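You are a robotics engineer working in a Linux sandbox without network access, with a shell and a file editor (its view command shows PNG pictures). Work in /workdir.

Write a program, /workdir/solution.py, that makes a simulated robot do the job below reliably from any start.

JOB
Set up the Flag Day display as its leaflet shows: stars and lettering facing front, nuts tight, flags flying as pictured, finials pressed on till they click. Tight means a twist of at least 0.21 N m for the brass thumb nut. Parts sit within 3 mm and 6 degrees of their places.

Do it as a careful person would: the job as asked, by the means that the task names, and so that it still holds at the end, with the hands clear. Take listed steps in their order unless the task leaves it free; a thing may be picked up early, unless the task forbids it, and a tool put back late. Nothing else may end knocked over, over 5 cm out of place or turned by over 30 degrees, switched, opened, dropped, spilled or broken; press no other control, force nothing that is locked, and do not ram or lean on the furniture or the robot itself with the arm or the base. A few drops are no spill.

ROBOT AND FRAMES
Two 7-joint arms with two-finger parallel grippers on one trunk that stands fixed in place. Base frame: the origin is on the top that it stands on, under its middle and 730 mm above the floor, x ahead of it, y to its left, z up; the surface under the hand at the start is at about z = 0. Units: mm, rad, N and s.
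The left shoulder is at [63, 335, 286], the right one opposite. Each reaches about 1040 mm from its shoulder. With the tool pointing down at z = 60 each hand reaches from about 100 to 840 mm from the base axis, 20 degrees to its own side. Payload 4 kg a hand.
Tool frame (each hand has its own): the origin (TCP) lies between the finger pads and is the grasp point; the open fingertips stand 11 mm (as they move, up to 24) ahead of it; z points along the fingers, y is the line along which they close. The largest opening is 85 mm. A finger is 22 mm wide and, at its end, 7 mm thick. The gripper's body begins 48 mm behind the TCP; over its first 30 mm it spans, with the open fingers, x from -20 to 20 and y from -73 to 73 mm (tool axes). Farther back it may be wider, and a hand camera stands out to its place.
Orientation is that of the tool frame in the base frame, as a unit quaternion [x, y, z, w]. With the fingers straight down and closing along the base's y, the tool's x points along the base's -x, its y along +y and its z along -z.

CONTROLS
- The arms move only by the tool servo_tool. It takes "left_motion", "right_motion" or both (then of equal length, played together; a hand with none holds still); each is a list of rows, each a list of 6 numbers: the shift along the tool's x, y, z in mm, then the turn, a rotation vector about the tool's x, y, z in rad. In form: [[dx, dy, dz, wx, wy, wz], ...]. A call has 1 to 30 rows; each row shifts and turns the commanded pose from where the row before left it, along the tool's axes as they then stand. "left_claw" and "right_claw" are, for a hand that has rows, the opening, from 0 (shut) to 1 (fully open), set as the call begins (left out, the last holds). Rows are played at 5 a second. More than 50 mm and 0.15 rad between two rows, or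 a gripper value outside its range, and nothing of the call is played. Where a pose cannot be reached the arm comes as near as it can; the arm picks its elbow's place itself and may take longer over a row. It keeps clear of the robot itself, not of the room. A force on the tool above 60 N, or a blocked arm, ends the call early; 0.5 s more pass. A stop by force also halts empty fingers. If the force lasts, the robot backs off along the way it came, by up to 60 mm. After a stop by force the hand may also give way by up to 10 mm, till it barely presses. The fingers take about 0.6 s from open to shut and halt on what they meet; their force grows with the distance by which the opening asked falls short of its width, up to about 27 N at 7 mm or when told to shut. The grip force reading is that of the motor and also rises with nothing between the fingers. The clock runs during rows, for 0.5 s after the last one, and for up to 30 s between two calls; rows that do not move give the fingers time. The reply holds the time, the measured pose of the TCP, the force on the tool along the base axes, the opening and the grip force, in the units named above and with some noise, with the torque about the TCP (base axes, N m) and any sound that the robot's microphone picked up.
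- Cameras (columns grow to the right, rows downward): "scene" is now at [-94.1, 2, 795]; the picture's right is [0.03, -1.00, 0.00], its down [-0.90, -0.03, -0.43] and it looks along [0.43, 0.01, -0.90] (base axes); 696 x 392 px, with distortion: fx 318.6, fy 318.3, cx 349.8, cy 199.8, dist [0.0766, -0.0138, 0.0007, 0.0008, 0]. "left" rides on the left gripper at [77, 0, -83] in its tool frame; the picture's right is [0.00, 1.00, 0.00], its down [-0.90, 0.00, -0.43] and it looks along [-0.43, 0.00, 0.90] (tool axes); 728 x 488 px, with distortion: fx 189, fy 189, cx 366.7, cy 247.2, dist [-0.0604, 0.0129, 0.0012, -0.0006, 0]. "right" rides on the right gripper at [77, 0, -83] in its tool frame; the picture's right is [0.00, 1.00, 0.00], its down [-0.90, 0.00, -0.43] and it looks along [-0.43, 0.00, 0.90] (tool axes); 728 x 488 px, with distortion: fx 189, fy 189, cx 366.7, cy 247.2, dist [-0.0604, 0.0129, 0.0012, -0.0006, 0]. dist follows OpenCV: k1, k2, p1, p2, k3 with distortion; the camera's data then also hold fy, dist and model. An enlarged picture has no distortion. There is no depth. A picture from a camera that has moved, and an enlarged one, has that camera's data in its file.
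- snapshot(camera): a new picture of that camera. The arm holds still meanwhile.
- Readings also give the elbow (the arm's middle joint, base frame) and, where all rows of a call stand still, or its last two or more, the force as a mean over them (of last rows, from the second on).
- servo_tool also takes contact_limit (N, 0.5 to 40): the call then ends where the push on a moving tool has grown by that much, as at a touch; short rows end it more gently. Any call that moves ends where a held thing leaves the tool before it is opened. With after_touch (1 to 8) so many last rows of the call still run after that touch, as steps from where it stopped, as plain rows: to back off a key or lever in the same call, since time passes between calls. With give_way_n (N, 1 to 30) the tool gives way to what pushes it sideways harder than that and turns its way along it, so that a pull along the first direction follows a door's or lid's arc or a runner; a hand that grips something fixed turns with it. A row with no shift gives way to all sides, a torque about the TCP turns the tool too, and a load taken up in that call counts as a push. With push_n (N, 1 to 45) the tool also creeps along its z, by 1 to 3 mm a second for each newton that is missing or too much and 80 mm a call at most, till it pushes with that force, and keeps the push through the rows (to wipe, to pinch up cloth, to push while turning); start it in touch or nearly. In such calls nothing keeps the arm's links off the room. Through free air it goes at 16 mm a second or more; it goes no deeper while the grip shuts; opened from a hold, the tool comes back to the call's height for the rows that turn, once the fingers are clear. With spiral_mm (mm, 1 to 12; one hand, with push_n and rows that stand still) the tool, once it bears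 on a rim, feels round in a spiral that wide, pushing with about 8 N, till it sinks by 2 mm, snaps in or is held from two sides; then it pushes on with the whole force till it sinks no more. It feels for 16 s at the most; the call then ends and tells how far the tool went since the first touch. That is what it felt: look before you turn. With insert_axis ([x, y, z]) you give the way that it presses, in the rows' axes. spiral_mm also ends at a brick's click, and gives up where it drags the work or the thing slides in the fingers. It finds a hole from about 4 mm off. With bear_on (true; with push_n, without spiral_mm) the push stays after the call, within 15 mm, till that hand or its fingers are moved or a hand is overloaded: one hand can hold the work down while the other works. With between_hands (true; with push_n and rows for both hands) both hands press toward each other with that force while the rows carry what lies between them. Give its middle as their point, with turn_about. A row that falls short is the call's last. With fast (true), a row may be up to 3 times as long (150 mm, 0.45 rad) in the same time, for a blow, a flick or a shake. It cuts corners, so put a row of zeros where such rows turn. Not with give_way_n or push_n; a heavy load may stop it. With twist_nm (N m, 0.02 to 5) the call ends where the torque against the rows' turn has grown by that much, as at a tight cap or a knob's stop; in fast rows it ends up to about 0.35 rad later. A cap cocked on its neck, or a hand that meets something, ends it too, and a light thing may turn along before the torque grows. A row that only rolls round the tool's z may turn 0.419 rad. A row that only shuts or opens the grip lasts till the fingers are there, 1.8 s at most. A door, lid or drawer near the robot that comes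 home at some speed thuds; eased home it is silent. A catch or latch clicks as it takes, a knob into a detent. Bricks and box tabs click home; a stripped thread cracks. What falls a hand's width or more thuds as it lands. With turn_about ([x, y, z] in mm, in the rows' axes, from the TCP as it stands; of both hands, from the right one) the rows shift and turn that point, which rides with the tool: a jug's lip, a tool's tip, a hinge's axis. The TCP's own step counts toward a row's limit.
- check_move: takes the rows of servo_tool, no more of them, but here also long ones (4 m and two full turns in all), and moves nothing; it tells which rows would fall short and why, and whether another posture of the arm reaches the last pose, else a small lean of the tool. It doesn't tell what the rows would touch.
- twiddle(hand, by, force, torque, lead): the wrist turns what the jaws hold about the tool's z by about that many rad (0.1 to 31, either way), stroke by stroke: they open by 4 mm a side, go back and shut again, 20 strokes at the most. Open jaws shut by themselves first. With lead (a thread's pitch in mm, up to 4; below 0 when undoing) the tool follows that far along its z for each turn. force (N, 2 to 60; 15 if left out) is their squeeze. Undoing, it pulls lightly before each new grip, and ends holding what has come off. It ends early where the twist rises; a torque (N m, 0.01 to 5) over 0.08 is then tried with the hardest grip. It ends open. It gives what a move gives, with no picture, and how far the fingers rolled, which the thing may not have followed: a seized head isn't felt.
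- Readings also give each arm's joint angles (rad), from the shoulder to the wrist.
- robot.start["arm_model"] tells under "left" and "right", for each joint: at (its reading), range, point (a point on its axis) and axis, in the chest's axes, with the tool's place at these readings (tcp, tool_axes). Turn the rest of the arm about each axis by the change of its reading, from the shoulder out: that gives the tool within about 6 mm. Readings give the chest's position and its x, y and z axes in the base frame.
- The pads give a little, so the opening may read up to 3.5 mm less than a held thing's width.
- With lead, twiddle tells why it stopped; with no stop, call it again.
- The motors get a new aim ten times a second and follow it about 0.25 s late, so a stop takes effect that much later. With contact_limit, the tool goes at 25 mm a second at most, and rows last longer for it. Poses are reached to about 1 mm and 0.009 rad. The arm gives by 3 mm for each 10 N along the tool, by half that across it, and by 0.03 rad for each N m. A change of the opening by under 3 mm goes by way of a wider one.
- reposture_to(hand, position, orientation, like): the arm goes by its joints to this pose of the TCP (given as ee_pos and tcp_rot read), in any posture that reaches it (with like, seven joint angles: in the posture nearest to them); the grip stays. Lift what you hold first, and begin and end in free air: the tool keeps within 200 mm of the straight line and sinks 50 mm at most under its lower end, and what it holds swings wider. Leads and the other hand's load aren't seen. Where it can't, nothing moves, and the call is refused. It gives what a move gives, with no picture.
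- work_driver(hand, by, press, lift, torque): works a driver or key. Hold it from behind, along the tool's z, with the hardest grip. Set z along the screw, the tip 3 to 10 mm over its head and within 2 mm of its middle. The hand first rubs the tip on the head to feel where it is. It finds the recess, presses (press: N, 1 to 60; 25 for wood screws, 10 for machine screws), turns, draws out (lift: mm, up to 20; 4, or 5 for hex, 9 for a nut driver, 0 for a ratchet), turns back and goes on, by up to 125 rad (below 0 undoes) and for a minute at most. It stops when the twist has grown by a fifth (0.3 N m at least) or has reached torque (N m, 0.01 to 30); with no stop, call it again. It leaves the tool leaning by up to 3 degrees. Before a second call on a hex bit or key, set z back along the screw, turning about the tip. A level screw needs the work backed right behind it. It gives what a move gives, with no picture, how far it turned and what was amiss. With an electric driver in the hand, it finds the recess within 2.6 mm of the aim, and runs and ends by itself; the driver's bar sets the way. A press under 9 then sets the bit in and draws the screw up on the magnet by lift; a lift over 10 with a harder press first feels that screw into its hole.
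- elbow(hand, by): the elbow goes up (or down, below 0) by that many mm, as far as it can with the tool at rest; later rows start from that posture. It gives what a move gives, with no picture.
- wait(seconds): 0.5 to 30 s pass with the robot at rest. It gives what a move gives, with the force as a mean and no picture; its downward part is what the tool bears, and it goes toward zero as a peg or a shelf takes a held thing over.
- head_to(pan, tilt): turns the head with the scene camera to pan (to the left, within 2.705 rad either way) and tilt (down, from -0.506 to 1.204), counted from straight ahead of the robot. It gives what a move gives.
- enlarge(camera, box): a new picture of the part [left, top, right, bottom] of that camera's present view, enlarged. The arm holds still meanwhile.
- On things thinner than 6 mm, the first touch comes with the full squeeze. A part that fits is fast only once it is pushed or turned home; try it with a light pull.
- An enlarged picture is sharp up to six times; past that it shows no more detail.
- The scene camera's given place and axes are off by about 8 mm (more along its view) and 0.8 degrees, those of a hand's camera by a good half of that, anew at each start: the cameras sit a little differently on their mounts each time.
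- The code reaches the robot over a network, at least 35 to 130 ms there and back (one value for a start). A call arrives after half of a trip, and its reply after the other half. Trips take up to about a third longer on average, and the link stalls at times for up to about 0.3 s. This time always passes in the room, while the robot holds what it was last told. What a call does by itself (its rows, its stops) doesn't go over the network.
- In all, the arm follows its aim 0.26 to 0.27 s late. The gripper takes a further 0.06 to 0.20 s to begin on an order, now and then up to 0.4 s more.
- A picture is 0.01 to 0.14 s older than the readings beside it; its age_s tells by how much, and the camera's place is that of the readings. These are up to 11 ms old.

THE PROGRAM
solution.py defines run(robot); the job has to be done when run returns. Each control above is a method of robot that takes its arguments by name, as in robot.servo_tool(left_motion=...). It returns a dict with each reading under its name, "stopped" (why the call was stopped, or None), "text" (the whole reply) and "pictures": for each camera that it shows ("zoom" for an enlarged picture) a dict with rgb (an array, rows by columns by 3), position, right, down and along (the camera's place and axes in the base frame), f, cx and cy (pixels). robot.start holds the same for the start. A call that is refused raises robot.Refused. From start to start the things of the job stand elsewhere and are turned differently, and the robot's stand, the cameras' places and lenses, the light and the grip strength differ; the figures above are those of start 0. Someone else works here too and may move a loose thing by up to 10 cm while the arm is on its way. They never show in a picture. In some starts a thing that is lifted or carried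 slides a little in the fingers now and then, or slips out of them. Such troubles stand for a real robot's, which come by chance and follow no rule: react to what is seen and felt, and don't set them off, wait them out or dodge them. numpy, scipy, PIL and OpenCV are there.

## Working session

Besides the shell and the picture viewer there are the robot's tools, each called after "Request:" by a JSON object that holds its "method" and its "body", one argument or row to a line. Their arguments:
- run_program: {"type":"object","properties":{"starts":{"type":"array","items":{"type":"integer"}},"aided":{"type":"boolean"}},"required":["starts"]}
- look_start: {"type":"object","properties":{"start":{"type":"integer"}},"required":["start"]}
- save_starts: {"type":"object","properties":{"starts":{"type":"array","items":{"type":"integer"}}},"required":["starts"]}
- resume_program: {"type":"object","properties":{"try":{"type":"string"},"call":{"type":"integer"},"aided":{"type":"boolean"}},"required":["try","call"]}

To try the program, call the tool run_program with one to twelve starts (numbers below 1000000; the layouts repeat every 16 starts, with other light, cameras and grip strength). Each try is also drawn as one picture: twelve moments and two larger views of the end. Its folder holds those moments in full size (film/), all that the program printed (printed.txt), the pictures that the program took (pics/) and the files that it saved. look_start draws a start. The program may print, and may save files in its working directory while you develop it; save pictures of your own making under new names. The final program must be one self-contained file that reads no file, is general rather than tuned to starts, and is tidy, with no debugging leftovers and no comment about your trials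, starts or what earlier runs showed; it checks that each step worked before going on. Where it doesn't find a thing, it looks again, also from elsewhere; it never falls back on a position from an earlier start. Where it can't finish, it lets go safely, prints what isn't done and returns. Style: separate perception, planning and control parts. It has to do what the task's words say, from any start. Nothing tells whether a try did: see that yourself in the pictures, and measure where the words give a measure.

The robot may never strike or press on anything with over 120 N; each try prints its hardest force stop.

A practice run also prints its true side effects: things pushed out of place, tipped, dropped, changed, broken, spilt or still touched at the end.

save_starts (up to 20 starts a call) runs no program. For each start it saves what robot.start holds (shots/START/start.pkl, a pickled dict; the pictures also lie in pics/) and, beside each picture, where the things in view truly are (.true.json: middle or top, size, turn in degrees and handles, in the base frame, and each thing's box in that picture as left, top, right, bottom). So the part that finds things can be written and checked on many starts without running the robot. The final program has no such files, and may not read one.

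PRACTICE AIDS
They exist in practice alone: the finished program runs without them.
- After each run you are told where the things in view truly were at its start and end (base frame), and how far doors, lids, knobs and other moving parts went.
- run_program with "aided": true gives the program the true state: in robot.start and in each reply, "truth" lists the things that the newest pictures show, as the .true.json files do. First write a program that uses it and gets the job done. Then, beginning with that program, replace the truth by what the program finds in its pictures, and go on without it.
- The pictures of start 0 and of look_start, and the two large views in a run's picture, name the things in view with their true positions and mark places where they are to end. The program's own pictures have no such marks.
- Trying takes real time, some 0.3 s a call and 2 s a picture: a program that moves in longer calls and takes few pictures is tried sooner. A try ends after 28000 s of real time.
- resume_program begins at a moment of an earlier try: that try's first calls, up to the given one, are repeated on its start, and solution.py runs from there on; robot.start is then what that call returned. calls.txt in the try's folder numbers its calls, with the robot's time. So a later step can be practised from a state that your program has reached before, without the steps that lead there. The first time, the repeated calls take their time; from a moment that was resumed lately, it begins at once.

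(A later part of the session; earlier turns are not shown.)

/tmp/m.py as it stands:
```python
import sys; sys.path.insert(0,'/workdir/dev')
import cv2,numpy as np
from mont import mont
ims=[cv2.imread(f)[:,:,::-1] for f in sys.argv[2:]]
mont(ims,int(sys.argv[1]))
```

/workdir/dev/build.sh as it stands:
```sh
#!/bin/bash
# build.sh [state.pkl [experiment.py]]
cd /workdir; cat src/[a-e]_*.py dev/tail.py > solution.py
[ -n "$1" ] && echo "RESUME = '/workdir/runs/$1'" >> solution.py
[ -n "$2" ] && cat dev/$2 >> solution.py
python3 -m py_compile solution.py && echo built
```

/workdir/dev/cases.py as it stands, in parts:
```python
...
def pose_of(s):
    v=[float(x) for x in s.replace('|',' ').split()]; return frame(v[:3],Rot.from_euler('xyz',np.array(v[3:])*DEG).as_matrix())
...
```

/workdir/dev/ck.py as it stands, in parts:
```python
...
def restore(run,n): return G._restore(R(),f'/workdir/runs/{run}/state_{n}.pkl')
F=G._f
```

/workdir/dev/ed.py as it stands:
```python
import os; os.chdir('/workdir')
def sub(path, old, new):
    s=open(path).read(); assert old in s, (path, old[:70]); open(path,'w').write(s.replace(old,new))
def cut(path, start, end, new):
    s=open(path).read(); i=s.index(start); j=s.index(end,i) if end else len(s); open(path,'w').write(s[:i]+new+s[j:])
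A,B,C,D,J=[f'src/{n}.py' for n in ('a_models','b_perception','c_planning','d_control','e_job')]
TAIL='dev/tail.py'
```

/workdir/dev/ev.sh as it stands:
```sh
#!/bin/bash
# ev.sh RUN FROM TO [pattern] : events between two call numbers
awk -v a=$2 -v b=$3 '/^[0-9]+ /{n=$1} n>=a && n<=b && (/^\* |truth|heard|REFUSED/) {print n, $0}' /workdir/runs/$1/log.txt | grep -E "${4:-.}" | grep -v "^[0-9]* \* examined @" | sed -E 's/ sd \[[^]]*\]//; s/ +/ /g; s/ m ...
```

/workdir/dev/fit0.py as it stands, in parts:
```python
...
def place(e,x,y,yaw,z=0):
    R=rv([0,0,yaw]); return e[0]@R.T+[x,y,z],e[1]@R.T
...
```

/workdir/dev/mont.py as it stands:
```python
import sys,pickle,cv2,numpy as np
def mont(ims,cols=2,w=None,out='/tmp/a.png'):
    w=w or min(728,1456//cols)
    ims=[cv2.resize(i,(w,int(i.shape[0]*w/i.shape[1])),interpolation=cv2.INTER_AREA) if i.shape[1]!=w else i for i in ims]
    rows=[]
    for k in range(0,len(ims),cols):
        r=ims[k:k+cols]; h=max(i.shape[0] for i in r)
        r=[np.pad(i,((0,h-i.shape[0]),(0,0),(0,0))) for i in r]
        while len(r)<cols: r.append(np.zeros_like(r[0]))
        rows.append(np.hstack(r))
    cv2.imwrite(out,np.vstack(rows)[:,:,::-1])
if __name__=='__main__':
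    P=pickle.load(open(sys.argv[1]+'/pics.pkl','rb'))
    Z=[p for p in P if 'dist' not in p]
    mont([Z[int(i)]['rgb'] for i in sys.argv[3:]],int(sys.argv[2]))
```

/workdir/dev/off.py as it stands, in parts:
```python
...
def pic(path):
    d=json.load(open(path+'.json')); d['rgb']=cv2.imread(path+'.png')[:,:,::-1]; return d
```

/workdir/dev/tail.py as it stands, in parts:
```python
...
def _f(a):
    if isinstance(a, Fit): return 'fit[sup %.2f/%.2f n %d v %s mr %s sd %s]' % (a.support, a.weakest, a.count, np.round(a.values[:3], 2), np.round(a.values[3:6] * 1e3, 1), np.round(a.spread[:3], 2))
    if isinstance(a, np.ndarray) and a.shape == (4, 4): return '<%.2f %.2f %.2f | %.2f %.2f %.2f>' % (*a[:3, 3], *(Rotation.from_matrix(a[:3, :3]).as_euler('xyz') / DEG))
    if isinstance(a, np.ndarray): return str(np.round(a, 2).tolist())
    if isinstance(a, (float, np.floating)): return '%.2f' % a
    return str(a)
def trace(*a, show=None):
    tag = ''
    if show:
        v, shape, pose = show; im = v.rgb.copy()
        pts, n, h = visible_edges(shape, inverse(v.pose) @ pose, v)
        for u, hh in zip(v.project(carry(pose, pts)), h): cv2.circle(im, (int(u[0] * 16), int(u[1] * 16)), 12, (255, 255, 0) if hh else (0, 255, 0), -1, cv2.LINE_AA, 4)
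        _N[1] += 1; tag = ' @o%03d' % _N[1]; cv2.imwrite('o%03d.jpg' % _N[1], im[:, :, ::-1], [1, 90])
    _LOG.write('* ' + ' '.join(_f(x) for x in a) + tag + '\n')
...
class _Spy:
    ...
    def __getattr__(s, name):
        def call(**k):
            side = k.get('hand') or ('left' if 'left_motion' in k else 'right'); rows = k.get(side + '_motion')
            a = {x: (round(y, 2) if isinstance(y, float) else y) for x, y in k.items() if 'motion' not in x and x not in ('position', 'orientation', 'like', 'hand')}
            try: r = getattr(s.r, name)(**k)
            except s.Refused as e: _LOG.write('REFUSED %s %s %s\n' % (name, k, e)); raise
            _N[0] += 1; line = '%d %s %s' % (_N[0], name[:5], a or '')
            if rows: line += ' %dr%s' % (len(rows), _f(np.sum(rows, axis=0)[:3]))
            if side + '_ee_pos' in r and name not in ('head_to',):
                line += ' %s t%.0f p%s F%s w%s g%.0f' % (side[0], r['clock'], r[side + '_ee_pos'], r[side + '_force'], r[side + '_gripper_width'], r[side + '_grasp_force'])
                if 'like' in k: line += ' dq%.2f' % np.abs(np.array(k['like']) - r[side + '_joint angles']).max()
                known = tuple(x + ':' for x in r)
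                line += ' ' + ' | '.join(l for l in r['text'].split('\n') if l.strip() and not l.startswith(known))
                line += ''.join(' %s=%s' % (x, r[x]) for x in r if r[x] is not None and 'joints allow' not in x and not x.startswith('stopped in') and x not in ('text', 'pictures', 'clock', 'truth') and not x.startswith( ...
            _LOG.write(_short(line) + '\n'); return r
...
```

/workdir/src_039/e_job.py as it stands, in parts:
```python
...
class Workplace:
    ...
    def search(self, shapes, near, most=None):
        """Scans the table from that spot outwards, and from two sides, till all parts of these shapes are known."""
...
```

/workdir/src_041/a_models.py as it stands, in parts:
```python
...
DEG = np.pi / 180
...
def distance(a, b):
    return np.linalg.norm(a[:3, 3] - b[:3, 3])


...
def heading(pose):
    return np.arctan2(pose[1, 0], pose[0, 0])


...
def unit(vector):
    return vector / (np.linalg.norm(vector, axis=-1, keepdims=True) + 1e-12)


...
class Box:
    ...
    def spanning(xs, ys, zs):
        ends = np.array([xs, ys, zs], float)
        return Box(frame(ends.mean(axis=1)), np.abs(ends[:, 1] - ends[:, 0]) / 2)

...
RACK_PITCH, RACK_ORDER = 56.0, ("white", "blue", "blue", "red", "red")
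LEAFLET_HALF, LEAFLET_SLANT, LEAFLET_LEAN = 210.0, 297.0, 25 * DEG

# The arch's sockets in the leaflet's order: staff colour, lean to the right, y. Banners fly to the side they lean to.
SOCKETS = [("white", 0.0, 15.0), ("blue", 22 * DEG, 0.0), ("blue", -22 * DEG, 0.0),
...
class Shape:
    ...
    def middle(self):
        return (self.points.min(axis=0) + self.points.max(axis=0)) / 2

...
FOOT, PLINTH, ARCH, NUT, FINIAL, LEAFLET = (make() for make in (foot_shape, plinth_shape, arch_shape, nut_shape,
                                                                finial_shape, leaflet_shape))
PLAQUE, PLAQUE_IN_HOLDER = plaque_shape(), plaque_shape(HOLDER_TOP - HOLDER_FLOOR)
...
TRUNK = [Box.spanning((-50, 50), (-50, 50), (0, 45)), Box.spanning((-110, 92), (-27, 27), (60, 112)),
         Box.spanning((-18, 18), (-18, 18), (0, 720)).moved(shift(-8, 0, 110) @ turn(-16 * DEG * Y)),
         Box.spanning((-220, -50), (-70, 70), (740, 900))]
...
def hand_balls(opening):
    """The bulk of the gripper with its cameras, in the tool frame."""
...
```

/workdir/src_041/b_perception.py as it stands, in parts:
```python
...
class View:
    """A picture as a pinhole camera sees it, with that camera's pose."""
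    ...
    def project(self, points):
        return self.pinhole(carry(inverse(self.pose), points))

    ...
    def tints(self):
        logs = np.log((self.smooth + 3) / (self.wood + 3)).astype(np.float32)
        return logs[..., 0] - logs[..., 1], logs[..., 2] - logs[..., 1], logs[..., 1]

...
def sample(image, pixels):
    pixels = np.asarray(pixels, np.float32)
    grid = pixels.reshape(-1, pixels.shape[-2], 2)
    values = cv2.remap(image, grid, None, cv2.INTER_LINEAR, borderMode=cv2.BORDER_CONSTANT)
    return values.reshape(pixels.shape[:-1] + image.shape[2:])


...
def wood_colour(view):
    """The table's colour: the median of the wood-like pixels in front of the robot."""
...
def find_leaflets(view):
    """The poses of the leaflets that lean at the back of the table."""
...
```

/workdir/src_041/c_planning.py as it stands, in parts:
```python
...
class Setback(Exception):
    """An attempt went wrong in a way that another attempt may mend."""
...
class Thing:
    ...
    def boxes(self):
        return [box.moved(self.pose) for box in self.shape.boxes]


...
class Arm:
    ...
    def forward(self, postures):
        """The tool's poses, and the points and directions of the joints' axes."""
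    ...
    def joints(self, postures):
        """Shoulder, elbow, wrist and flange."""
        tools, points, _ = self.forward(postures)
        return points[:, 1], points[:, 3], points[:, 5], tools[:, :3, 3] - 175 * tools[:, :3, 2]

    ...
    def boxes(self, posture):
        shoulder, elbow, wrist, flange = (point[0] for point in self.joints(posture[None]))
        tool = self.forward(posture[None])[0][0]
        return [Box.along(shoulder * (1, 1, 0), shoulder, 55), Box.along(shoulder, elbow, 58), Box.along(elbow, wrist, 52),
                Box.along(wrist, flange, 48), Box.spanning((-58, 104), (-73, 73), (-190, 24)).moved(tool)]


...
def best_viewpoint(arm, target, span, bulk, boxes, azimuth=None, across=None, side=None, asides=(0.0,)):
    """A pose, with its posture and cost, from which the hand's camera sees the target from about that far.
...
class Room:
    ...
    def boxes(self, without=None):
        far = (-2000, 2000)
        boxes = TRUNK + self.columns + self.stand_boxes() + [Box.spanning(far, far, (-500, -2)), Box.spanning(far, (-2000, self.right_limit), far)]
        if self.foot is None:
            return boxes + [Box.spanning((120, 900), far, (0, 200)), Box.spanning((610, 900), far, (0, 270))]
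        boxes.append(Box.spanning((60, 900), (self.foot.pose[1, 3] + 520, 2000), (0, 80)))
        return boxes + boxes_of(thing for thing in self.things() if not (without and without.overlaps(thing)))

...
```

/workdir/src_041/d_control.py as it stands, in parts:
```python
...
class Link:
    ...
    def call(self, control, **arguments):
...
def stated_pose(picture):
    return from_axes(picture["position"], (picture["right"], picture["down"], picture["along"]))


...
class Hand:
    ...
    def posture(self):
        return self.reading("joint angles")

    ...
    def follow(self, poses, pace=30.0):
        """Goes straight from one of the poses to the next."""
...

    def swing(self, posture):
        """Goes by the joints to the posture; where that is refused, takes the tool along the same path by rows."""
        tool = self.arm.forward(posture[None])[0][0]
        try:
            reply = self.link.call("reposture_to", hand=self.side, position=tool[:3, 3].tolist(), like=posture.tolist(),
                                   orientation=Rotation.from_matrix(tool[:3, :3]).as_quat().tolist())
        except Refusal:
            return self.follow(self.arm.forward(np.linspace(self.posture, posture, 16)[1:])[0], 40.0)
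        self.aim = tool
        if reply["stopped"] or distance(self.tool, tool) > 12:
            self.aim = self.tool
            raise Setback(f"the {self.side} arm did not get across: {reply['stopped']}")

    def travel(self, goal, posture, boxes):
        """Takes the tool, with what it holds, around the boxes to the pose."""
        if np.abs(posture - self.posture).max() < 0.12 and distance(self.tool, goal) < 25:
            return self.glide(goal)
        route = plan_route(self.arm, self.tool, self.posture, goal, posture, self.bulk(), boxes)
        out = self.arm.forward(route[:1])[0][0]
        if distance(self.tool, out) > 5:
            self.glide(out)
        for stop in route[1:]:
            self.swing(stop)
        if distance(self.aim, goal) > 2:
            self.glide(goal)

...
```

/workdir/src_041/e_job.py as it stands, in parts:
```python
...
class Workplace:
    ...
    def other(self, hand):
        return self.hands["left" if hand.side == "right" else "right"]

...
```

```bash
cd /workdir; grep -h "REFUSED" runs/0[34]*/log.txt | wc -l; grep -l "leant on" runs/*/log.txt; grep  "REFUSED" runs/041*/log.txt | sed -E 's/([0-9]\.[0-9]{2})[0-9]+/\1/g' | cut -c1-330; grep -A12 "^255 " runs/041_start128/log.txt | cut -c1-200; sed -n '246,256p' runs/041_start128/calls.txt | cut -c1-250; grep -B12 -m1 REFUSED runs/041_start128/log.txt | cut -c1-220
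```

```text
58
runs/040_start3/log.txt
runs/040_start6/log.txt
runs/041_start128/log.txt
runs/041_start128/log.txt:REFUSED reposture_to {'hand': 'right', 'position': [333.87, -255.33, 316.88], 'like': [0.75, -0.36, 0.6, 2.15, -0.10, 0.96, 2.81], 'orientation': [0.10, 0.97, 0.17, 0.11]} it found no way there; nothing moved
runs/041_start130/log.txt:REFUSED reposture_to {'hand': 'left', 'position': [337.13, 102.97, 346.25], 'like': [0.04, -0.03, 0.0, 2.06, -0.84, 1.19, -2.87], 'orientation': [-0.02, 0.92, -0.37, 0.00]} it found no way there; nothing moved
runs/041_start131/log.txt:REFUSED reposture_to {'hand': 'left', 'position': [231.75, 209.50, 447.00], 'like': [-0.34, -0.13, 0.0, 1.82, -0.63, 1.93, -2.74], 'orientation': [0.06, 0.92, -0.37, -0.09]} it found no way there; nothing moved
runs/041_start132/log.txt:REFUSED reposture_to {'hand': 'left', 'position': [357.68, 40.63, 462.24], 'like': [0.45, 0.25, 0.0, 1.15, -0.43, 1.78, -0.38], 'orientation': [0.97, -0.07, -0.11, 0.18]} it found no way there; nothing moved
runs/041_start135/log.txt:REFUSED reposture_to {'hand': 'right', 'position': [374.66, -212.04, 250.55], 'like': [0.62, 0.41, 0.0, 1.65, 0.29, 1.50, -2.18], 'orientation': [0.71, -0.65, 0.10, 0.23]} it found no way there; nothing moved
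255 servo  3r[-27.71 11.74 -3.65] r t572 p[364.2 -265.8 323.0] F[-0.6 0.2 0.2] w8.1 g22  hardest press of base trunk or arm so far=47 N stops so far=1
256 repos  r t574 p[333.4 -255.6 316.7] F[-0.2 -0.5 0.1] w8.1 g22 dq0.02  hardest press of base trunk or arm so far=47 N stops so far=1
257 servo  5r[30.76 64.74 69.6] r t575 p[333.1 -165.5 273.1] F[0.1 -0.3 -1.0] w8.1 g22  hardest press of base trunk or arm so far=47 N stops so far=1
258 enlar {'right' 'box': [304 174 425 255]}
* staff <-1.15 0.87 0.01 | 0.16 0.28 0.08> fit[sup 0.97/0.71 n 186 v [0.43 0.36 0.  ] mr [-2.4  3.8  0.1] sd [0.9  0.05 0.1 ]] @o029
* in hand <-1.15 0.87 0.01 | 0.16 0.28 0.08> fit[sup 0.97/0.71 n 186 v [0.43 0.36 0.  ] mr [-2.4  3.8  0.1] sd [0.9  0.05 0.1 ]] @o030
259 enlar {'right' 'box': [286 134 432 233]}
* base [-0.11, -0.31, -0.04] fit[sup 0.99/0.91 n 273 v [-0.11 -0.23  0.  ] mr [ 0.   0.  -5.9] sd [0.05 0.03 0.  ]] @o031
# checkpoint 259
260 servo {lim: 4.0} 5r[4.39 -0.09 16.51] r t577 p[333.5 -159.6 256.7] F[-0.3 0.1 0.5] w8.1 g22  hardest press of base trunk or arm so far=47 N stops so far=1
261 servo {lim: 3.0} 18r[2.16 0.06 11.29] r t581 p[334.9 -156.2 246.1] F[0.3 0.7 -0.2] w8.1 g22  hardest press of base trunk or arm so far=47 N stops so far=1
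* enter [0.0, 0.0] <0.93 0.16 22.25 | 0.05 -0.15 0.20>
262 servo {lim: 6.0} 9r[3.4 -0.37 18.19] r t584 p[337.3 -148.7 227.9] F[-0.7 -0.1 0.6] w8.1 g22  hardest press of base trunk or arm so far=47 N stops so far=1
246 540.3 s servo_tool
247 548.8 s reposture_to
248 548.9 s enlarge
249 552.2 s servo_tool
250 553.5 s servo_tool
251 555.1 s servo_tool
252 556.5 s servo_tool
253 563.1 s servo_tool
254 570.3 s servo_tool
255 571.7 s servo_tool
256 573.5 s reposture_to
245 enlar {'right' 'box': [444 97 643 231]}
* flag fit[sup 0.99/0.99 n 160 v [-0.05  0.06  0.  ] mr [-0.2 -5.5  0. ] sd [0.1  0.38 0.  ]] <0.03 0.05 0.00 | -0.01 -0.32 -1.00> 0.96 @o027
# checkpoint 245
* plan right blue flag right 0.65 <-0.00 -4.65 177.62 | -180.00 11.00 -90.00> <356.42 -83.61 61.32 | 0.81 21.99 -100.23>
246 servo {claw: 0.26} 2r0 r t540 p[206.5 -90.2 309.4] F[-0.1 0.2 0.2] w21.8 g0 
247 repos  r t549 p[358.4 -301.7 242.3] F[0.0 -0.1 0.0] w21.8 g0 dq0.06 
248 enlar {'right' 'box': [300 173 429 259]}
* pick right blue flag <359.59 -292.65 10.06 | 0.00 2.00 -65.50> fit[sup 0.91/0.81 n 104 v [-0.13  0.01  0.  ] mr [ 2.3 -3.   0. ] sd [0.03 0.06 0.  ]] @o028
249 servo {lim: 6.0} 13r[10.17 -0.78 54.07] r t552 p[359.2 -301.3 187.1] F[-0.2 -0.1 -0.3] w21.8 g0 
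250 servo {claw: 0.0} 3r0 r t554 p[359.2 -301.3 187.3] F[0.4 -0.1 0.4] w8.1 g22 
251 servo  5r[-7.63 0.0 -39.27] r t555 p[359.3 -301.7 226.9] F[0.1 0.1 0.0] w8.1 g22 
252 servo  2r[-5.93 1.26 -28.76] r t556 p[359.8 -300.5 255.8] F[0.1 -0.2 0.0] w8.1 g22 
REFUSED reposture_to {'hand': 'right', 'position': [333.8763131945999, -255.3369405652062, 316.883508474305], 'like': [0.7515989854062219, -0.3613013809689159, 0.6, 2.1502409093237946, -0.10217073317062608, 0.96822742262
```

```bash
cd /workdir/dev; grep -B3 "leant on" ../runs/040_start3/log.txt ../runs/040_start6/log.txt | sed -E 's/([0-9]\.[0-9]{2})[0-9]+/\1/g' | cut -c1-260 | head -20; python3 - <<'E'
from ed import *
cut(D,'    def swing(self','    def travel','''    def swing(self, posture, splits=3):
        """Goes by the joints to the posture; where that is refused, in shorter pieces, and by rows at last.
        Rows leave the elbow to the arm, so they are kept to a short piece."""
        tool = self.arm.forward(posture[None])[0][0]
        try:
            reply = self.link.call("reposture_to", hand=self.side, position=tool[:3, 3].tolist(), like=posture.tolist(),
                                   orientation=Rotation.from_matrix(tool[:3, :3]).as_quat().tolist())
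        except Refusal:
            if not splits:
                return self.follow(self.arm.forward(np.linspace(self.posture, posture, 4)[1:])[0], 40.0)
            self.swing((self.posture + posture) / 2, splits - 1)
            return self.swing(posture, splits - 1)
        self.aim = tool
        if reply["stopped"] or distance(self.tool, tool) > 12:
            self.aim = self.tool
            raise Setback(f"the {self.side} arm did not get across: {reply['stopped']}")

''')
sub(TAIL,"""_LOG.write('REFUSED %s %s %s\\n' % (name, k, e))""","""_LOG.write('REFUSED %s %s from %s to %s at %s %s\\n' % (name, side, _f(_JOB[0].place.hands[side].posture), _f(np.array(k.get('like', 0))), _f(np.array(k.get('position', 0))), e))""")
E
cat > x5.py <<'E'
def experiment(job):
    P=job.place
    for side,like in (('right',[0.7516,-0.3613,0.6,2.1502,-0.1022,0.968,2.81]),('left',[0.45,0.25,0.0,1.15,-0.43,1.78,-0.38])):
        h=P.hands[side]
        if 5<h.opening<12:
            h.aim=h.tool; q0=h.posture; q1=np.array(like); trace('start',q0)
            path=h.arm.forward(np.linspace(q0,q1,9))[0]
            for T in path: trace(T)
            h.swing(q1); trace('there',h.posture); h.swing(q0); trace('back',h.posture)
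E
./build.sh 041_start128/state_245.pkl x5.py
```

```text
../runs/040_start3/log.txt-442 repos  r t1190 p[436.0 6.7 129.0] F[0.3 0.1 -0.5] w85.0 g0 dq0.03 
../runs/040_start3/log.txt-443 enlar {'right' 'box': [286 125 441 229]}
../runs/040_start3/log.txt-444 repos  r t1194 p[458.3 -152.7 619.7] F[-0.2 0.6 -0.2] w85.0 g0 dq0.04 
../runs/040_start3/log.txt:445 repos  r t1198 p[580.4 -116.5 297.3] F[-0.1 -0.4 -0.1] w85.0 g0 dq0.26 the right forearm leant on something up to 49 N stopped=stopped (right hand): the arm was blocked (forearm on something outside); the commanded pose is now th
--
../runs/040_start3/log.txt-656 servo  3r[-19.31 -0.01 22.98] r t1908 p[434.9 6.0 130.7] F[-0.5 0.1 -0.1] w84.7 g0  hardest press of base trunk or arm so far=45 N stops so far=1
../runs/040_start3/log.txt-657 enlar {'right' 'box': [286 125 440 228]}
../runs/040_start3/log.txt-658 repos  r t1912 p[456.8 -152.8 620.9] F[0.0 -0.7 0.6] w84.7 g0 dq0.11  hardest press of base trunk or arm so far=45 N stops so far=1
../runs/040_start3/log.txt:659 repos  r t1916 p[579.9 -115.7 295.4] F[-0.1 -0.8 -0.8] w84.7 g0 dq0.26 the right forearm leant on something up to 44 N stopped=stopped (right hand): the arm was blocked (forearm on something outside); the commanded pose is now th
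--
../runs/040_start3/log.txt-698 repos  r t2084 p[429.3 6.5 128.6] F[-0.4 0.4 -0.4] w84.9 g0 dq0.03  hardest press of base trunk or arm so far=45 N stops so far=2
../runs/040_start3/log.txt-699 enlar {'right' 'box': [286 125 441 229]}
../runs/040_start3/log.txt-700 servo  11r[192.42 0.67 -228.93] r t2087 p[429.8 6.9 429.9] F[-0.3 0.3 -0.5] w84.9 g0  hardest press of base trunk or arm so far=45 N stops so far=2
../runs/040_start3/log.txt:701 repos  r t2091 p[549.5 -80.3 324.0] F[0.3 -0.9 0.0] w84.9 g0 dq0.30 the right forearm leant on something up to 55 N stopped=stopped (right hand): the arm was blocked (forearm on something outside); the commanded pose is now the m
../runs/040_start3/log.txt:702 repos  r t2096 p[373.5 -249.7 247.0] F[0.8 -0.2 -0.2] w84.9 g0 dq0.04 the right forearm leant on something up to 10 N the right forearm leant on something up to 10 N= hardest press of base trunk or arm so far=45 N stops so far=3
--
../runs/040_start6/log.txt-128 enlar {'left' 'box': [165 0 588 283]}
../runs/040_start6/log.txt-* seen nut <408.25 240.86 13.70 | 126.28 90.00 0.00> fit[sup 0.85/0.50 n 23 v [2.5  1.99 0.  ] mr [ 0.   0.  99.9] sd [0.68 0.62 0.  ]]
../runs/040_start6/log.txt-129 repos  l t298 p[454.0 235.8 218.1] F[-0.2 0.0 0.0] w85.2 g0 dq0.02 
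../runs/040_start6/log.txt:130 servo  4r[38.58 0.01 45.96] l t300 p[455.4 235.8 173.2] F[-0.1 0.6 -0.4] w85.2 g0 the left forearm leant on something up to 25 N row 4 (left hand): the arm was blocked; the commanded pose is now the measured one the left forearm 
built
```

Request:
{"method": "resume_program", "body": {
  "try": "041_start128",
  "call": 252
}}

```text
start 128: the program ran to its end; ended at 591 s after 6 calls; force stops 0; side effects: fan flag4 is still touched; picture: runs/042_start128/film.png
truly, at the start (base frame, mm): cast iron foot middle [348.0, -68.0, 27.0], turned -102.0 degrees; red plinth middle [265.0, 151.0, 6.0], turned -8.0 degrees; starred arch middle [235.0, 265.0, 32.0], turned 169.0 degrees; red-staffed tin flag middle [224.0, -399.0, 84.0], turned -66.0 degrees; blue-staffed tin flag middle [326.0, -353.0, 91.0], turned -66.0 degrees; white-staffed tin flag middle [428.0, -307.0, 99.0], turned -66.0 degrees; blue-staffed tin flag middle [377.0, -330.0, 91.0], turned -66.0 degrees; red-staffed tin flag middle [275.0, -376.0, 84.0], turned -66.0 degrees; flag day plaque middle [482.0, -39.0, 26.0], turned -79.0 degrees; gilt finial middle [220.0, 73.0, 17.0], turned -150.0 degrees; gilt finial middle [184.0, -49.0, 17.0], turned 157.0 degrees; gilt finial middle [206.0, 6.0, 17.0], turned 161.0 degrees; gilt finial middle [202.0, -91.0, 17.0], turned 179.0 degrees; gilt finial middle [230.0, -45.0, 17.0], turned -150.0 degrees; brass thumb nut middle [490.0, 75.0, 7.0], turned -176.0 degrees; brass thumb nut middle [487.0, -169.0, 7.0], turned -169.0 degrees
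truly, at the end (base frame, mm): cast iron foot middle [347.0, -69.0, 27.0], turned -103.0 degrees; red plinth middle [358.0, -71.0, 24.0], turned 77.0 degrees; starred arch middle [359.0, -71.0, 62.0], turned -103.0 degrees; red-staffed tin flag middle [224.0, -399.0, 84.0], turned -66.0 degrees; blue-staffed tin flag middle [326.0, -353.0, 91.0], turned -66.0 degrees; white-staffed tin flag middle [366.0, -113.0, 153.0], turned -101.0 degrees; blue-staffed tin flag middle [378.0, -330.0, 160.0], turned -66.0 degrees; red-staffed tin flag middle [275.0, -376.0, 84.0], turned -66.0 degrees; flag day plaque middle [308.0, -59.0, 27.0], turned -102.0 degrees; gilt finial middle [220.0, 73.0, 17.0], turned -150.0 degrees; gilt finial middle [184.0, -49.0, 17.0], turned 157.0 degrees; gilt finial middle [206.0, 6.0, 17.0], turned 161.0 degrees; gilt finial middle [202.0, -91.0, 17.0], turned 179.0 degrees; gilt finial middle [230.0, -45.0, 17.0], turned -150.0 degrees; brass thumb nut middle [380.0, 25.0, 51.0], turned 152.0 degrees; brass thumb nut middle [338.0, -167.0, 51.0], turned 120.0 degrees
```

Request:
{"method": "resume_program", "body": {
  "try": "041_start132",
  "call": 261
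}}

```text
start 132: the program ran to its end; ended at 591 s after 6 calls; force stops 0; side effects: fan flag2 is still touched; picture: runs/043_start132/film.png
truly, at the start (base frame, mm): cast iron foot middle [346.0, -57.0, 27.0], turned 81.0 degrees; red plinth middle [414.0, 186.0, 6.0], turned -3.0 degrees; starred arch middle [367.0, 286.0, 32.0], turned 8.0 degrees; red-staffed tin flag middle [257.0, -318.0, 84.0], turned -87.0 degrees; blue-staffed tin flag middle [369.0, -311.0, 91.0], turned -87.0 degrees; white-staffed tin flag middle [480.0, -305.0, 99.0], turned -87.0 degrees; blue-staffed tin flag middle [424.0, -308.0, 91.0], turned -87.0 degrees; red-staffed tin flag middle [313.0, -314.0, 84.0], turned -87.0 degrees; flag day plaque middle [477.0, -24.0, 26.0], turned -96.0 degrees; gilt finial middle [332.0, 124.0, 17.0], turned 178.0 degrees; gilt finial middle [199.0, -106.0, 17.0], turned 165.0 degrees; gilt finial middle [214.0, 40.0, 17.0], turned -157.0 degrees; gilt finial middle [238.0, -102.0, 17.0], turned -171.0 degrees; gilt finial middle [209.0, -166.0, 17.0], turned -148.0 degrees; brass thumb nut middle [471.0, 72.0, 7.0], turned -165.0 degrees; brass thumb nut middle [492.0, -123.0, 7.0], turned 154.0 degrees
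truly, at the end (base frame, mm): cast iron foot middle [345.0, -57.0, 27.0], turned 81.0 degrees; red plinth middle [333.0, -56.0, 24.0], turned 81.0 degrees; starred arch middle [334.0, -56.0, 62.0], turned 81.0 degrees; red-staffed tin flag middle [257.0, -318.0, 84.0], turned -87.0 degrees; blue-staffed tin flag middle [367.0, -312.0, 162.0], turned -87.0 degrees; white-staffed tin flag middle [327.0, -15.0, 153.0], turned 79.0 degrees; blue-staffed tin flag middle [320.0, -134.0, 122.0], turned -101.0 degrees; red-staffed tin flag middle [313.0, -314.0, 84.0], turned -87.0 degrees; flag day plaque middle [385.0, -63.0, 27.0], turned 81.0 degrees; gilt finial middle [332.0, 124.0, 17.0], turned 178.0 degrees; gilt finial middle [199.0, -106.0, 17.0], turned 165.0 degrees; gilt finial middle [214.0, 40.0, 17.0], turned -157.0 degrees; gilt finial middle [238.0, -102.0, 17.0], turned -171.0 degrees; gilt finial middle [209.0, -166.0, 17.0], turned -148.0 degrees; brass thumb nut middle [318.0, -152.0, 51.0], turned 127.0 degrees; brass thumb nut middle [348.0, 42.0, 51.0], turned 126.0 degrees
```

```bash
cd /workdir; for d in $(ls -d runs/04[23]*); do cut -c1-220 $d/log.txt; done
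```

```text
* start [0.03, -0.07, 0.05, 2.12, -0.14, 0.93, -2.62]
* <360.11 -300.70 256.00 | 178.07 11.02 -155.79>
* <358.07 -294.86 265.59 | -173.16 10.72 -114.59>
* <355.63 -288.98 274.91 | -166.32 4.28 -74.37>
* <352.79 -283.12 283.80 | -165.04 -5.79 -35.32>
* <349.59 -277.32 292.11 | -170.78 -15.23 4.53>
* <346.05 -271.62 299.71 | 177.56 -19.35 46.50>
* <342.23 -266.05 306.45 | 164.92 -15.18 88.41>
* <338.17 -260.62 312.22 | 157.25 -3.79 127.46>
* <333.96 -255.33 316.92 | 157.50 10.78 164.86>
REFUSED reposture_to right from [0.03, -0.07, 0.05, 2.12, -0.14, 0.93, -2.62] to [0.75, -0.36, 0.6, 2.15, -0.1, 0.97, 2.81] at [333.96, -255.33, 316.92] it found no way there; nothing moved
246 repos  r t565 p[349.1 -277.1 291.7] F[0.2 -0.1 -0.6] w7.9 g22 dq0.02 
247 repos  r t574 p[333.9 -255.1 316.5] F[-0.2 1.1 1.7] w7.9 g21 dq0.04 
* there [0.79, -0.37, 0.62, 2.15, -0.08, 0.96, 2.79]
REFUSED reposture_to right from [0.79, -0.37, 0.62, 2.15, -0.08, 0.96, 2.79] to [0.03, -0.07, 0.05, 2.12, -0.14, 0.93, -2.62] at [360.11, -300.7, 256.0] it found no way there; nothing moved
248 repos  r t582 p[349.5 -277.0 292.7] F[0.0 0.5 0.4] w7.9 g22 dq0.05 
249 repos  r t591 p[360.0 -300.9 256.1] F[-0.4 0.7 -0.8] w7.9 g22 dq0.06 
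* back [0.09, -0.07, 0.11, 2.12, -0.13, 0.94, -2.63]
END real 677 s
* start [1.2, 1.02, -0.04, 0.38, 0.23, 1.72, 1.91]
* <356.17 -279.21 258.04 | 177.84 11.10 -177.19>
* <379.60 -237.16 287.46 | -179.26 6.90 -155.93>
* <396.26 -193.21 316.31 | -178.86 2.30 -134.93>
* <406.01 -148.62 344.35 | 179.16 -1.67 -113.90>
* <408.93 -104.66 371.34 | 175.26 -4.12 -92.69>
* <405.38 -62.54 397.08 | 170.19 -4.34 -71.44>
* <395.92 -23.35 421.38 | 164.92 -1.99 -50.50>
* <381.29 11.95 444.08 | 160.48 2.87 -30.23>
* <362.42 42.57 465.05 | 157.69 9.83 -10.67>
REFUSED reposture_to left from [1.2, 1.02, -0.04, 0.38, 0.23, 1.72, 1.91] to [0.45, 0.25, 0.0, 1.15, -0.43, 1.78, -0.38] at [362.42, 42.57, 465.05] it found no way there; nothing moved
246 repos  l t579 p[409.0 -104.9 371.7] F[0.2 -1.0 -1.3] w7.8 g22 dq0.02 
247 repos  l t583 p[362.7 43.0 465.1] F[-0.4 -0.9 -0.3] w7.8 g21 dq0.01 
* there [0.45, 0.25, 0.01, 1.15, -0.43, 1.78, -0.37]
REFUSED reposture_to left from [0.45, 0.25, 0.01, 1.15, -0.43, 1.78, -0.37] to [1.2, 1.02, -0.04, 0.38, 0.23, 1.72, 1.91] at [356.17, -279.21, 258.04] it found no way there; nothing moved
248 repos  l t587 p[408.9 -104.7 371.5] F[0.0 -0.9 0.5] w7.8 g22 dq0.03 
249 repos  l t591 p[356.4 -279.5 258.4] F[0.5 -1.0 -0.2] w7.8 g22 dq0.02 
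* back [1.19, 1.02, -0.06, 0.37, 0.25, 1.72, 1.91]
END real 528 s
```

```bash
cd /workdir; grep -n "def swing" -A6 src/d_control.py | head -12; cat dev/ck.py; ls runs/040_start3/state_4* runs/040_start6/state_1[0-3]*; awk '/^43[89] |^44[0-7] /' runs/040_start3/log.txt | cut -c1-150; grep -m3 "^\* leaflet" runs/040_start3/log.txt runs/040_start6/log.txt | cut -c1-150; awk '/^12[5-9] |^13[0-3] /' runs/040_start6/log.txt | cut -c1-330
```

```text
191:    def swing(self, posture, splits=3):
192-        """Goes by the joints to the posture; where that is refused, in shorter pieces, and by rows at last.
193-        Rows leave the elbow to the arm, so they are kept to a short piece."""
194-        tool = self.arm.forward(posture[None])[0][0]
195-        try:
196-            reply = self.link.call("reposture_to", hand=self.side, position=tool[:3, 3].tolist(), like=posture.tolist(),
197-                                   orientation=Rotation.from_matrix(tool[:3, :3]).as_quat().tolist())
from off import *
import os
_cwd=os.getcwd(); os.makedirs('/tmp/ck',exist_ok=True); os.chdir('/tmp/ck')
exec(compile(open('/workdir/dev/tail.py').read(),'tail','exec'),G.__dict__); os.chdir(_cwd)
G.trace=lambda *a,**k: None
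G.checkpoint=G.trace
class R: start={}; Refused=Exception
def restore(run,n): return G._restore(R(),f'/workdir/runs/{run}/state_{n}.pkl')
F=G._f
runs/040_start3/state_415.pkl
runs/040_start3/state_436.pkl
runs/040_start3/state_49.pkl
runs/040_start6/state_101.pkl
runs/040_start6/state_110.pkl
runs/040_start6/state_125.pkl
438 servo  3r[-10.52 -52.81 -25.88] r t1177 p[457.8 -185.0 183.8] F[0.5 -0.1 -1.0] w85.0 g0 
439 repos  r t1182 p[419.0 -166.7 276.9] F[-0.1 -0.3 -0.4] w85.0 g0 dq0.02 
440 servo  2r[-0.02 -0.01 30.0] r t1184 p[420.1 -167.1 248.1] F[0.1 -0.7 -0.5] w85.0 g0 
441 enlar {'right' 'box': [204 50 520 261]}
442 repos  r t1190 p[436.0 6.7 129.0] F[0.3 0.1 -0.5] w85.0 g0 dq0.03 
443 enlar {'right' 'box': [286 125 441 229]}
444 repos  r t1194 p[458.3 -152.7 619.7] F[-0.2 0.6 -0.2] w85.0 g0 dq0.04 
445 repos  r t1198 p[580.4 -116.5 297.3] F[-0.1 -0.4 -0.1] w85.0 g0 dq0.26 the right forearm leant on something up to 49 N stopped=stopped (right hand
446 repos  r t1203 p[370.9 -249.7 246.9] F[0.0 -0.2 1.0] w85.0 g0 dq0.04  hardest press of base trunk or arm so far=45 N stops so far=1
447 enlar {'right' 'box': [159 0 587 286]}
runs/040_start3/log.txt:* leaflet <455.00 136.00 0.00 | 0.00 0.00 -90.00> 0.00
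runs/040_start6/log.txt:* leaflet <445.00 -80.00 0.00 | 0.00 0.00 -93.00> 0.00
runs/040_start6/log.txt:* leaflet <645.00 432.00 0.00 | 0.00 0.00 -90.00> 0.00
125 servo {lim: 10.0} 9r[-0.0 0.0 -40.0] l t291 p[251.5 118.0 138.8] F[0.6 0.0 -0.3] w33.0 g0 
126 servo {claw: 1.0} 2r0 l t292 p[251.3 118.4 138.8] F[-0.4 0.4 0.5] w85.2 g0 
127 repos  l t294 p[224.0 165.5 247.1] F[-0.1 0.1 -0.9] w85.2 g0 dq0.03 
128 enlar {'left' 'box': [165 0 588 283]}
129 repos  l t298 p[454.0 235.8 218.1] F[-0.2 0.0 0.0] w85.2 g0 dq0.02 
130 servo  4r[38.58 0.01 45.96] l t300 p[455.4 235.8 173.2] F[-0.1 0.6 -0.4] w85.2 g0 the left forearm leant on something up to 25 N row 4 (left hand): the arm was blocked; the commanded pose is now the measured one the left forearm leant on something up to 25 N= stops so far=1
131 servo  4r[-37.87 -0.59 -47.82] l t301 p[455.6 235.2 226.1] F[-1.0 -0.7 -0.2] w85.2 g0 the left forearm leant on something up to 24 N row 4 (left hand): the arm was blocked; the commanded pose is now the measured one the left forearm leant on something up to 24 N= stops so far=2
132 servo {claw: 0.47} 2r0 l t303 p[454.7 235.3 225.4] F[0.2 0.0 0.9] w40.7 g0 the left forearm leant on something up to 11 N the left forearm leant on something up to 11 N= stops so far=2
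133 servo  2r[-18.67 0.44 -21.27] l t304 p[455.5 234.3 253.0] F[-0.3 0.1 -0.5] w40.7 g0  stops so far=2
```

```bash
cd /workdir/dev; cat > t70.py <<'E'
from ck import *
for run,n,mid,side in (('040_start3',436,None,'right'),('040_start6',125,(408.25,240.86,13.7),'left')):
    job=restore(run,n); P=job.place; room=P.room
    print(run,[F(l.pose) for l in room.leaflets], F(room.foot.pose))
    h=P.hands[side]
    tgt={'040_start3':np.array([580.4,-116.5,297.3]),'040_start6':np.array([455.4,235.8,173.2])}[run]
    import re
    L=open(f'/workdir/runs/{run}/log.txt').read().split('\n')
    k=next(i for i,l in enumerate(L) if 'leant on' in l); s=[l for l in L[:k] if l.startswith('* seen')][-1]; print(s[:90])
    from cases import pose_of
    pose=pose_of(re.search('<(.*?)>',s)[1]); shape=PLAQUE if 'plaque' in s else NUT; th=Thing(shape,pose)
    across = unit(th.pose[:3, 1] * (1, 1, 0) + 0.2 * Y)
    for sd in (across,-across):
        o=P.other(h).arm
        tool,q,c=best_viewpoint(h.arm,th.middle(),210+shape.reach,hand_balls(85),room.boxes()+o.boxes(o.parked),side=sd)
        print(F(tool),F(q),round(c,2),[F(x[0]) for x in h.arm.joints(q[None])])
E
python3 t70.py; python3 /tmp/m.py 2 $(ls ../runs/040_start3/pics/*scene*.png | head -2 | tail -1) $(ls ../runs/040_start6/pics/*scene*.png | head -2 | tail -1)
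```

```text
040_start3 ['<455.00 136.00 0.00 | 0.00 0.00 -90.00>'] <225.16 38.71 0.00 | 0.00 0.00 -93.24>
* seen plaque <573.57 -73.23 5.00 | 0.00 0.00 -1.59> fit[sup 0.88/0.92 n 23 v [7.98 0.12 0
<436.15 6.11 129.54 | 180.00 -40.00 -30.00> [1.13, 0.71, 0.0, 1.71, 0.87, 1.0, -2.25] 2.0 ['[64.45, -332.44, 285.9]', '[181.93, -83.44, 604.17]', '[263.94, 105.54, 366.7]', '[338.74, 62.33, 263.61]']
<610.78 -137.67 200.25 | 180.00 40.00 -60.00> [0.03, 0.97, 0.0, 0.87, -0.6, 1.66, -1.02] 0.6 ['[59.72, -335.52, 285.9]', '[407.84, -325.44, 522.13]', '[710.17, -310.04, 437.31]', '[667.01, -235.1, 334.3]']
040_start6 ['<445.00 -80.00 0.00 | 0.00 0.00 -93.00>', '<645.00 432.00 0.00 | 0.00 0.00 -90.00>'] <243.83 20.64 0.00 | 0.00 0.00 -87.07>
* seen nut <408.25 240.86 13.70 | 126.28 90.00 0.00> fit[sup 0.85/0.50 n 23 v [2.5  1.99 0
<453.59 235.22 158.23 | 180.00 40.00 -0.00> [0.16, 0.89, 0.0, 1.2, -0.1, 1.74, -0.14] 0.69 ['[60.7, 335.36, 286.0]', '[383.66, 284.34, 550.86]', '[652.5, 235.25, 395.34]', '[566.07, 235.23, 292.29]']
<379.37 278.07 158.23 | 180.00 40.00 120.00> [-0.5, 0.32, 0.0, 2.43, -1.16, 0.78, -0.57] 0.89 ['[57.24, 334.72, 286.0]', '[171.77, 397.97, 685.93]', '[279.86, 450.32, 395.33]', '[323.09, 375.45, 292.3]']
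```

View /tmp/a.png

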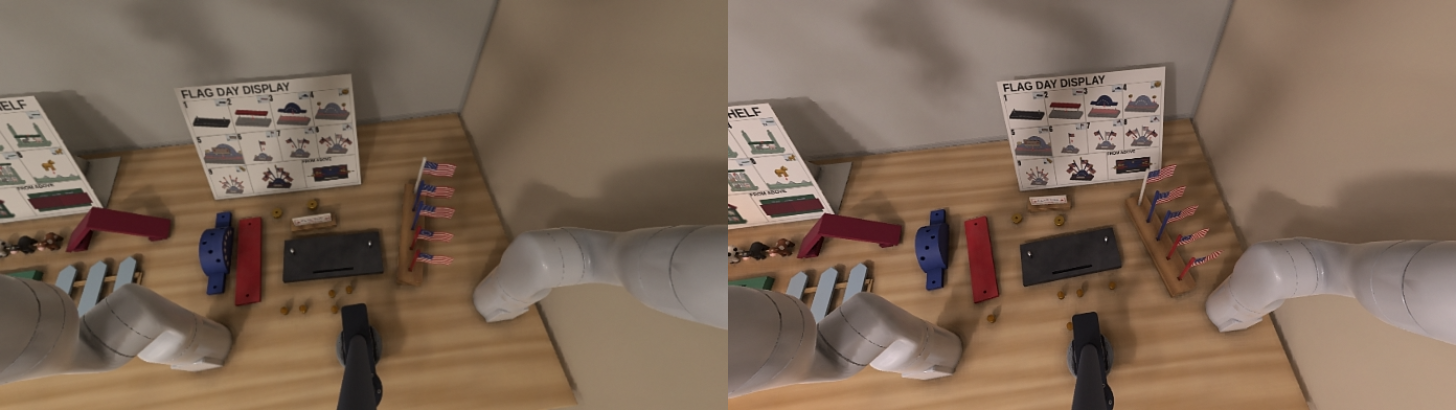

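```bash
cd /workdir/dev; cat > t71.py <<'E'
from ck import *
import json
seen={}
for d in sorted(glob.glob('/workdir/runs/04[01]_*')+glob.glob('/workdir/runs/039_*')):
    k=int(d.split('start')[1])%16
    if k in seen: continue
    seen[k]=1
    f=sorted(glob.glob(d+'/pics/*scene*.png'))[1][:-4]; p=pic(f)
    if 'f' not in p: print(p.keys()); break
    v=View(p,stated_pose(p)); v.screens=TRUNK; v.wood=wood_colour(v)
    L=find_leaflets(v); xs=np.arange(500,1100,3.0); ys=np.arange(-700,500,10.0)
    g=np.array([[(x,y,0) for y in ys] for x in xs]); b=sample(v.tints()[1],v.project(g))
    step=((b[5:]-b[:-5])>0.15)&(np.abs(b[:-5])<0.12)
    c=step.sum(1); i=np.flatnonzero(c>0.7*c.max()).mean()
    print(k,'wall',round(xs[int(i)]+7),c.max(),[F(l[:2,3])+' %.0f'%(heading(l)/DEG) for l in L])
E
python3 t71.py
```

```text
1 wall 693 31 ['[575.0, 48.0] -87', '[570.0, 784.0] -90']
2 wall 708 49 ['[520.0, 8.0] -87', '[555.0, 728.0] -90']
3 wall 669 39 ['[440.0, 144.0] -90']
4 wall 771 44 ['[550.0, -64.0] -93', '[560.0, 728.0] -90']
5 wall 693 41 ['[545.0, 8.0] -87', '[560.0, 760.0] -90']
6 wall 669 36 ['[460.0, -64.0] -93', '[665.0, 392.0] -90']
7 wall 732 32 ['[540.0, -280.0] -87', '[585.0, 488.0] -90']
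8 wall 771 48 ['[540.0, -96.0] -96', '[555.0, 688.0] -90']
9 wall 660 24 ['[545.0, -16.0] -87', '[585.0, 768.0] -90']
10 wall 759 48 ['[535.0, -128.0] -87', '[545.0, 696.0] -90']
11 wall 783 45 ['[550.0, -120.0] -87', '[560.0, 776.0] -90']
12 wall 681 48 ['[550.0, 0.0] -90', '[585.0, 744.0] -90']
0 wall 783 50 ['[540.0, 24.0] -93']
13 wall 777 62 ['[550.0, -296.0] -87', '[560.0, 568.0] -90']
14 wall 510 49 ['[510.0, -64.0] -90', '[505.0, 688.0] -90']
15 wall 723 37 ['[490.0, 96.0] -84']
```

```bash
cd /workdir/dev; python3 - <<'E'
from ed import *
sub(C,'''        boxes.append(Box.spanning((60, 900), (self.foot.pose[1, 3] + 520, 2000), (0, 80)))
''','''        wall = min(leaflet.pose[0, 3] for leaflet in self.leaflets) + LEAFLET_TO_WALL
        boxes += [Box.spanning((wall, 2000), far, far), Box.spanning((60, 900), (self.foot.pose[1, 3] + 520, 2000), (0, 80))]
''')
sub(A,"LEAFLET_HALF, LEAFLET_SLANT, LEAFLET_LEAN = 210.0, 297.0, 25 * DEG\n","LEAFLET_HALF, LEAFLET_SLANT, LEAFLET_LEAN = 210.0, 297.0, 25 * DEG\nLEAFLET_TO_WALL = 205.0     # at the least, since its prop stands between them\n")
E
cat dry.py | head -50; (python3 dry.py 3 6 15 14 2 0 1 4 5 7 8 9 10 11 12 13 > /tmp/a.txt 2>&1 &) ; W=210 ./ev.sh 041_start135 318 365 | cut -c1-200
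```

```text
from t9 import *
import sys
class R: pass
def world(k):
    s=pickle.load(open(f'/workdir/shots/{k}/start.pkl','rb')); r=R(); r.start=s; r.Refused=Exception
    job=Job(r); P=job.place; room=P.room; th=truth(k)
    room.foot=[t for t in th if t.shape is FOOT][0]; room.loose=[t for t in th if t.shape is not FOOT]; job.foot.thing=room.foot
    v=P.head.camera.view(s['pictures']['scene'],stated_pose(s['pictures']['scene']))
    ls=find_leaflets(v); fp=room.foot.pose[:3,3]
    if not any(abs(l[1,3]-fp[1])<200 for l in ls): ls.append(on_table(fp[0]+200,fp[1]+50,-90*DEG))
    room.leaflets=[Thing(LEAFLET,l) for l in ls]
    w=room.known(FLAGS['white'])[0]; rack=w.pose@shift(z=-RACK_FLOOR); room.stands[RACK]=rack
    room.right_limit=min(room.right_limit,fp[1]-(480 if k==3 else 452))
    room.stands[HOLDER]=room.known(PLAQUE)[0].pose@shift(z=-HOLDER_FLOOR)
    return job
def dry(k):
    job=world(k); P=job.place; room=P.room; arms=[h.arm for h in P.hands.values()]; side='right'; cal={'right'}; out=[]; t0=time.time()
    for steps in job.stages:
        while todo:=[s for s in steps if s.thing is None]:
            tolls={s:0 if s==side else .25 if s in cal else .5 for s in ('left','right')}
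            plan=plan_stage(arms,tolls,todo,room.known(todo[0].shape)[:len(todo)],room)
            if plan is None: out.append('FAIL[%s %s]'%([s.name for s in todo],[t.pose[:2,3] for t in room.known(todo[0].shape)])); print(k,' '.join(out),flush=True); return job
            side=plan.arm.side; cal.add(side); room.loose.remove(plan.thing); st=plan.step
            other=[a for a in arms if a is not plan.arm][0]; boxes=room.boxes()+other.boxes(other.parked)
            reach=seat_reaches(plan.arm,st,[plan.grip.tool],boxes)[0]; start=frame(plan.thing.way_out())@plan.pick.part@plan.grip.tool
            q=plan.arm.solve(start[None],plan.pick.posture[2])[0][0]
            try: n=len(plan_route(plan.arm,start,q,reach.hover,reach.posture,carried_bulk(st.shape,inverse(plan.grip.tool),st.width),boxes))
            except Setback: n=99
            tilt=np.arccos(-plan.grip.tool[2,2])/DEG
            az=round(heading(inverse(plan.grip.tool))/DEG) if st.shape in FLAGS.values() else None
            out.append(('' if az is None else '[%d]'%az)+'%s%s:%.1f%s%s'%(''.join(w[0] for w in st.name.split() if w not in('of','the')),'@L' if side=='left' else '',plan.cost,'/%d'%tilt if tilt>20 else '',{2:'',3:'v',99:'NOROUTE'}[n]))
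            st.thing=Thing(st.shape,sagged(reach.part,15) if st.shape in FLAGS.values() else reach.part); room.mounted.append(st.thing)
    print(k,' '.join(out),'%.0fs'%(time.time()-t0),flush=True)
if __name__=='__main__':
    for k in map(int,sys.argv[1:]): dry(k)
322 * in hand <-0.56 0.08 -0.15 | 0.64 0.74 -0.02> fit[sup 0.94/0.92 n 147 v [-0.36 -0.09 -0.03]] @o049
323 * base [0.08, 2.31, -0.02] fit[sup 0.87/0.67 n 103 v [-0.15 0.29 0. ]] @o050
325 * enter [0.0, 0.0] <0.06 0.16 25.4 | 0.01 -0.66 0.06>
326 * enter [-0.23, -0.68] <0.44 -0.00 25.4 | 0.01 -0.66 0.06>
328 * in hand <17.5 -0.07 8.40 | 0.18 -13.5 0.14> fit[sup 0.64/0.25 n 81 v [ 3.92 -0.26 0.46]] @o051
329 * base [-0.18, 1.01, -0.0] fit[sup 0.98/0.95 n 105 v [-0.12 -0.18 0. ]] @o052
331 * enter [0.0, 0.0] <-0.07 -1.21 4.79 | 0.02 -0.61 -0.02>
332 * pressed 11.0 <0.90 -0.12 -4.70 | 0.02 -0.61 -0.02>
333 * pressed 14.0 <-0.13 0.38 -8.96 | 0.01 -0.66 0.08>
333 * setback while seating: the finial of the left red flag does not go onto the staff
335 REFUSED reposture_to {'hand': 'right', 'position': [374.676250625489, -212.043598610633, 250.5608646006783], 'like': [0.625636926732797, 0.4187510054451381, 0.0, 1.6510986513484633, 0.295648619296
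339 * in hand <0.66 -0.49 -0.16 | -0.04 0.50 -0.03> fit[sup 0.69/0.33 n 88 v [ 0.91 -0.45 0.01]] @o053
340 * base [-0.36, 0.72, -0.0] fit[sup 0.96/0.89 n 76 v [-0.26 -0.21 0. ]] @o054
342 * enter [0.0, 0.0] <-0.29 -0.60 12.8 | -0.15 0.23 0.05>
343 * enter [0.34, 0.7] <0.64 0.13 11.6 | -0.15 0.23 0.05>
345 * in hand <1.81 -0.03 0.01 | 0.07 -0.01 -0.00> fit[sup 0.70/0.33 n 88 v [ 1.8 -0.07 0.01]] @o055
346 * base [0.02, 0.89, -0.0] fit[sup 0.95/0.88 n 83 v [ 0.12 -0.04 0. ]] @o056
348 * enter [0.0, 0.0] <-0.17 -0.74 8.90 | -0.10 0.23 0.04>
349 * enter [0.09, 0.57] <0.44 -0.11 8.18 | -0.10 0.23 0.04>
351 * in hand <-1.77 -0.05 -0.30 | -0.00 0.75 -0.00> fit[sup 0.70/0.25 n 90 v [-1.41 -0.05 0.01]] @o057
352 * base [0.25, 1.02, -0.0] fit[sup 0.91/0.76 n 79 v [0.06 0.09 0. ]] @o058
354 * enter [0.0, 0.0] <-0.39 -0.52 3.89 | -0.34 0.39 0.06>
355 * pressed 11.0 <-0.22 -1.99 -1.62 | -0.74 -0.09 0.05>
356 * pressed 14.0 <0.01 -2.77 -1.87 | -1.01 -0.33 0.01>
357 357 servo {claw: 0.25} 2r0 r t800 p[371.5 -235.7 200.0] F[-0.3 -0.1 1.1] w21.2 g0 heard=thud
362 * setback while seating: the finial of the left red flag does not click
362 * SETBACK the finial of the left red flag does not click
```

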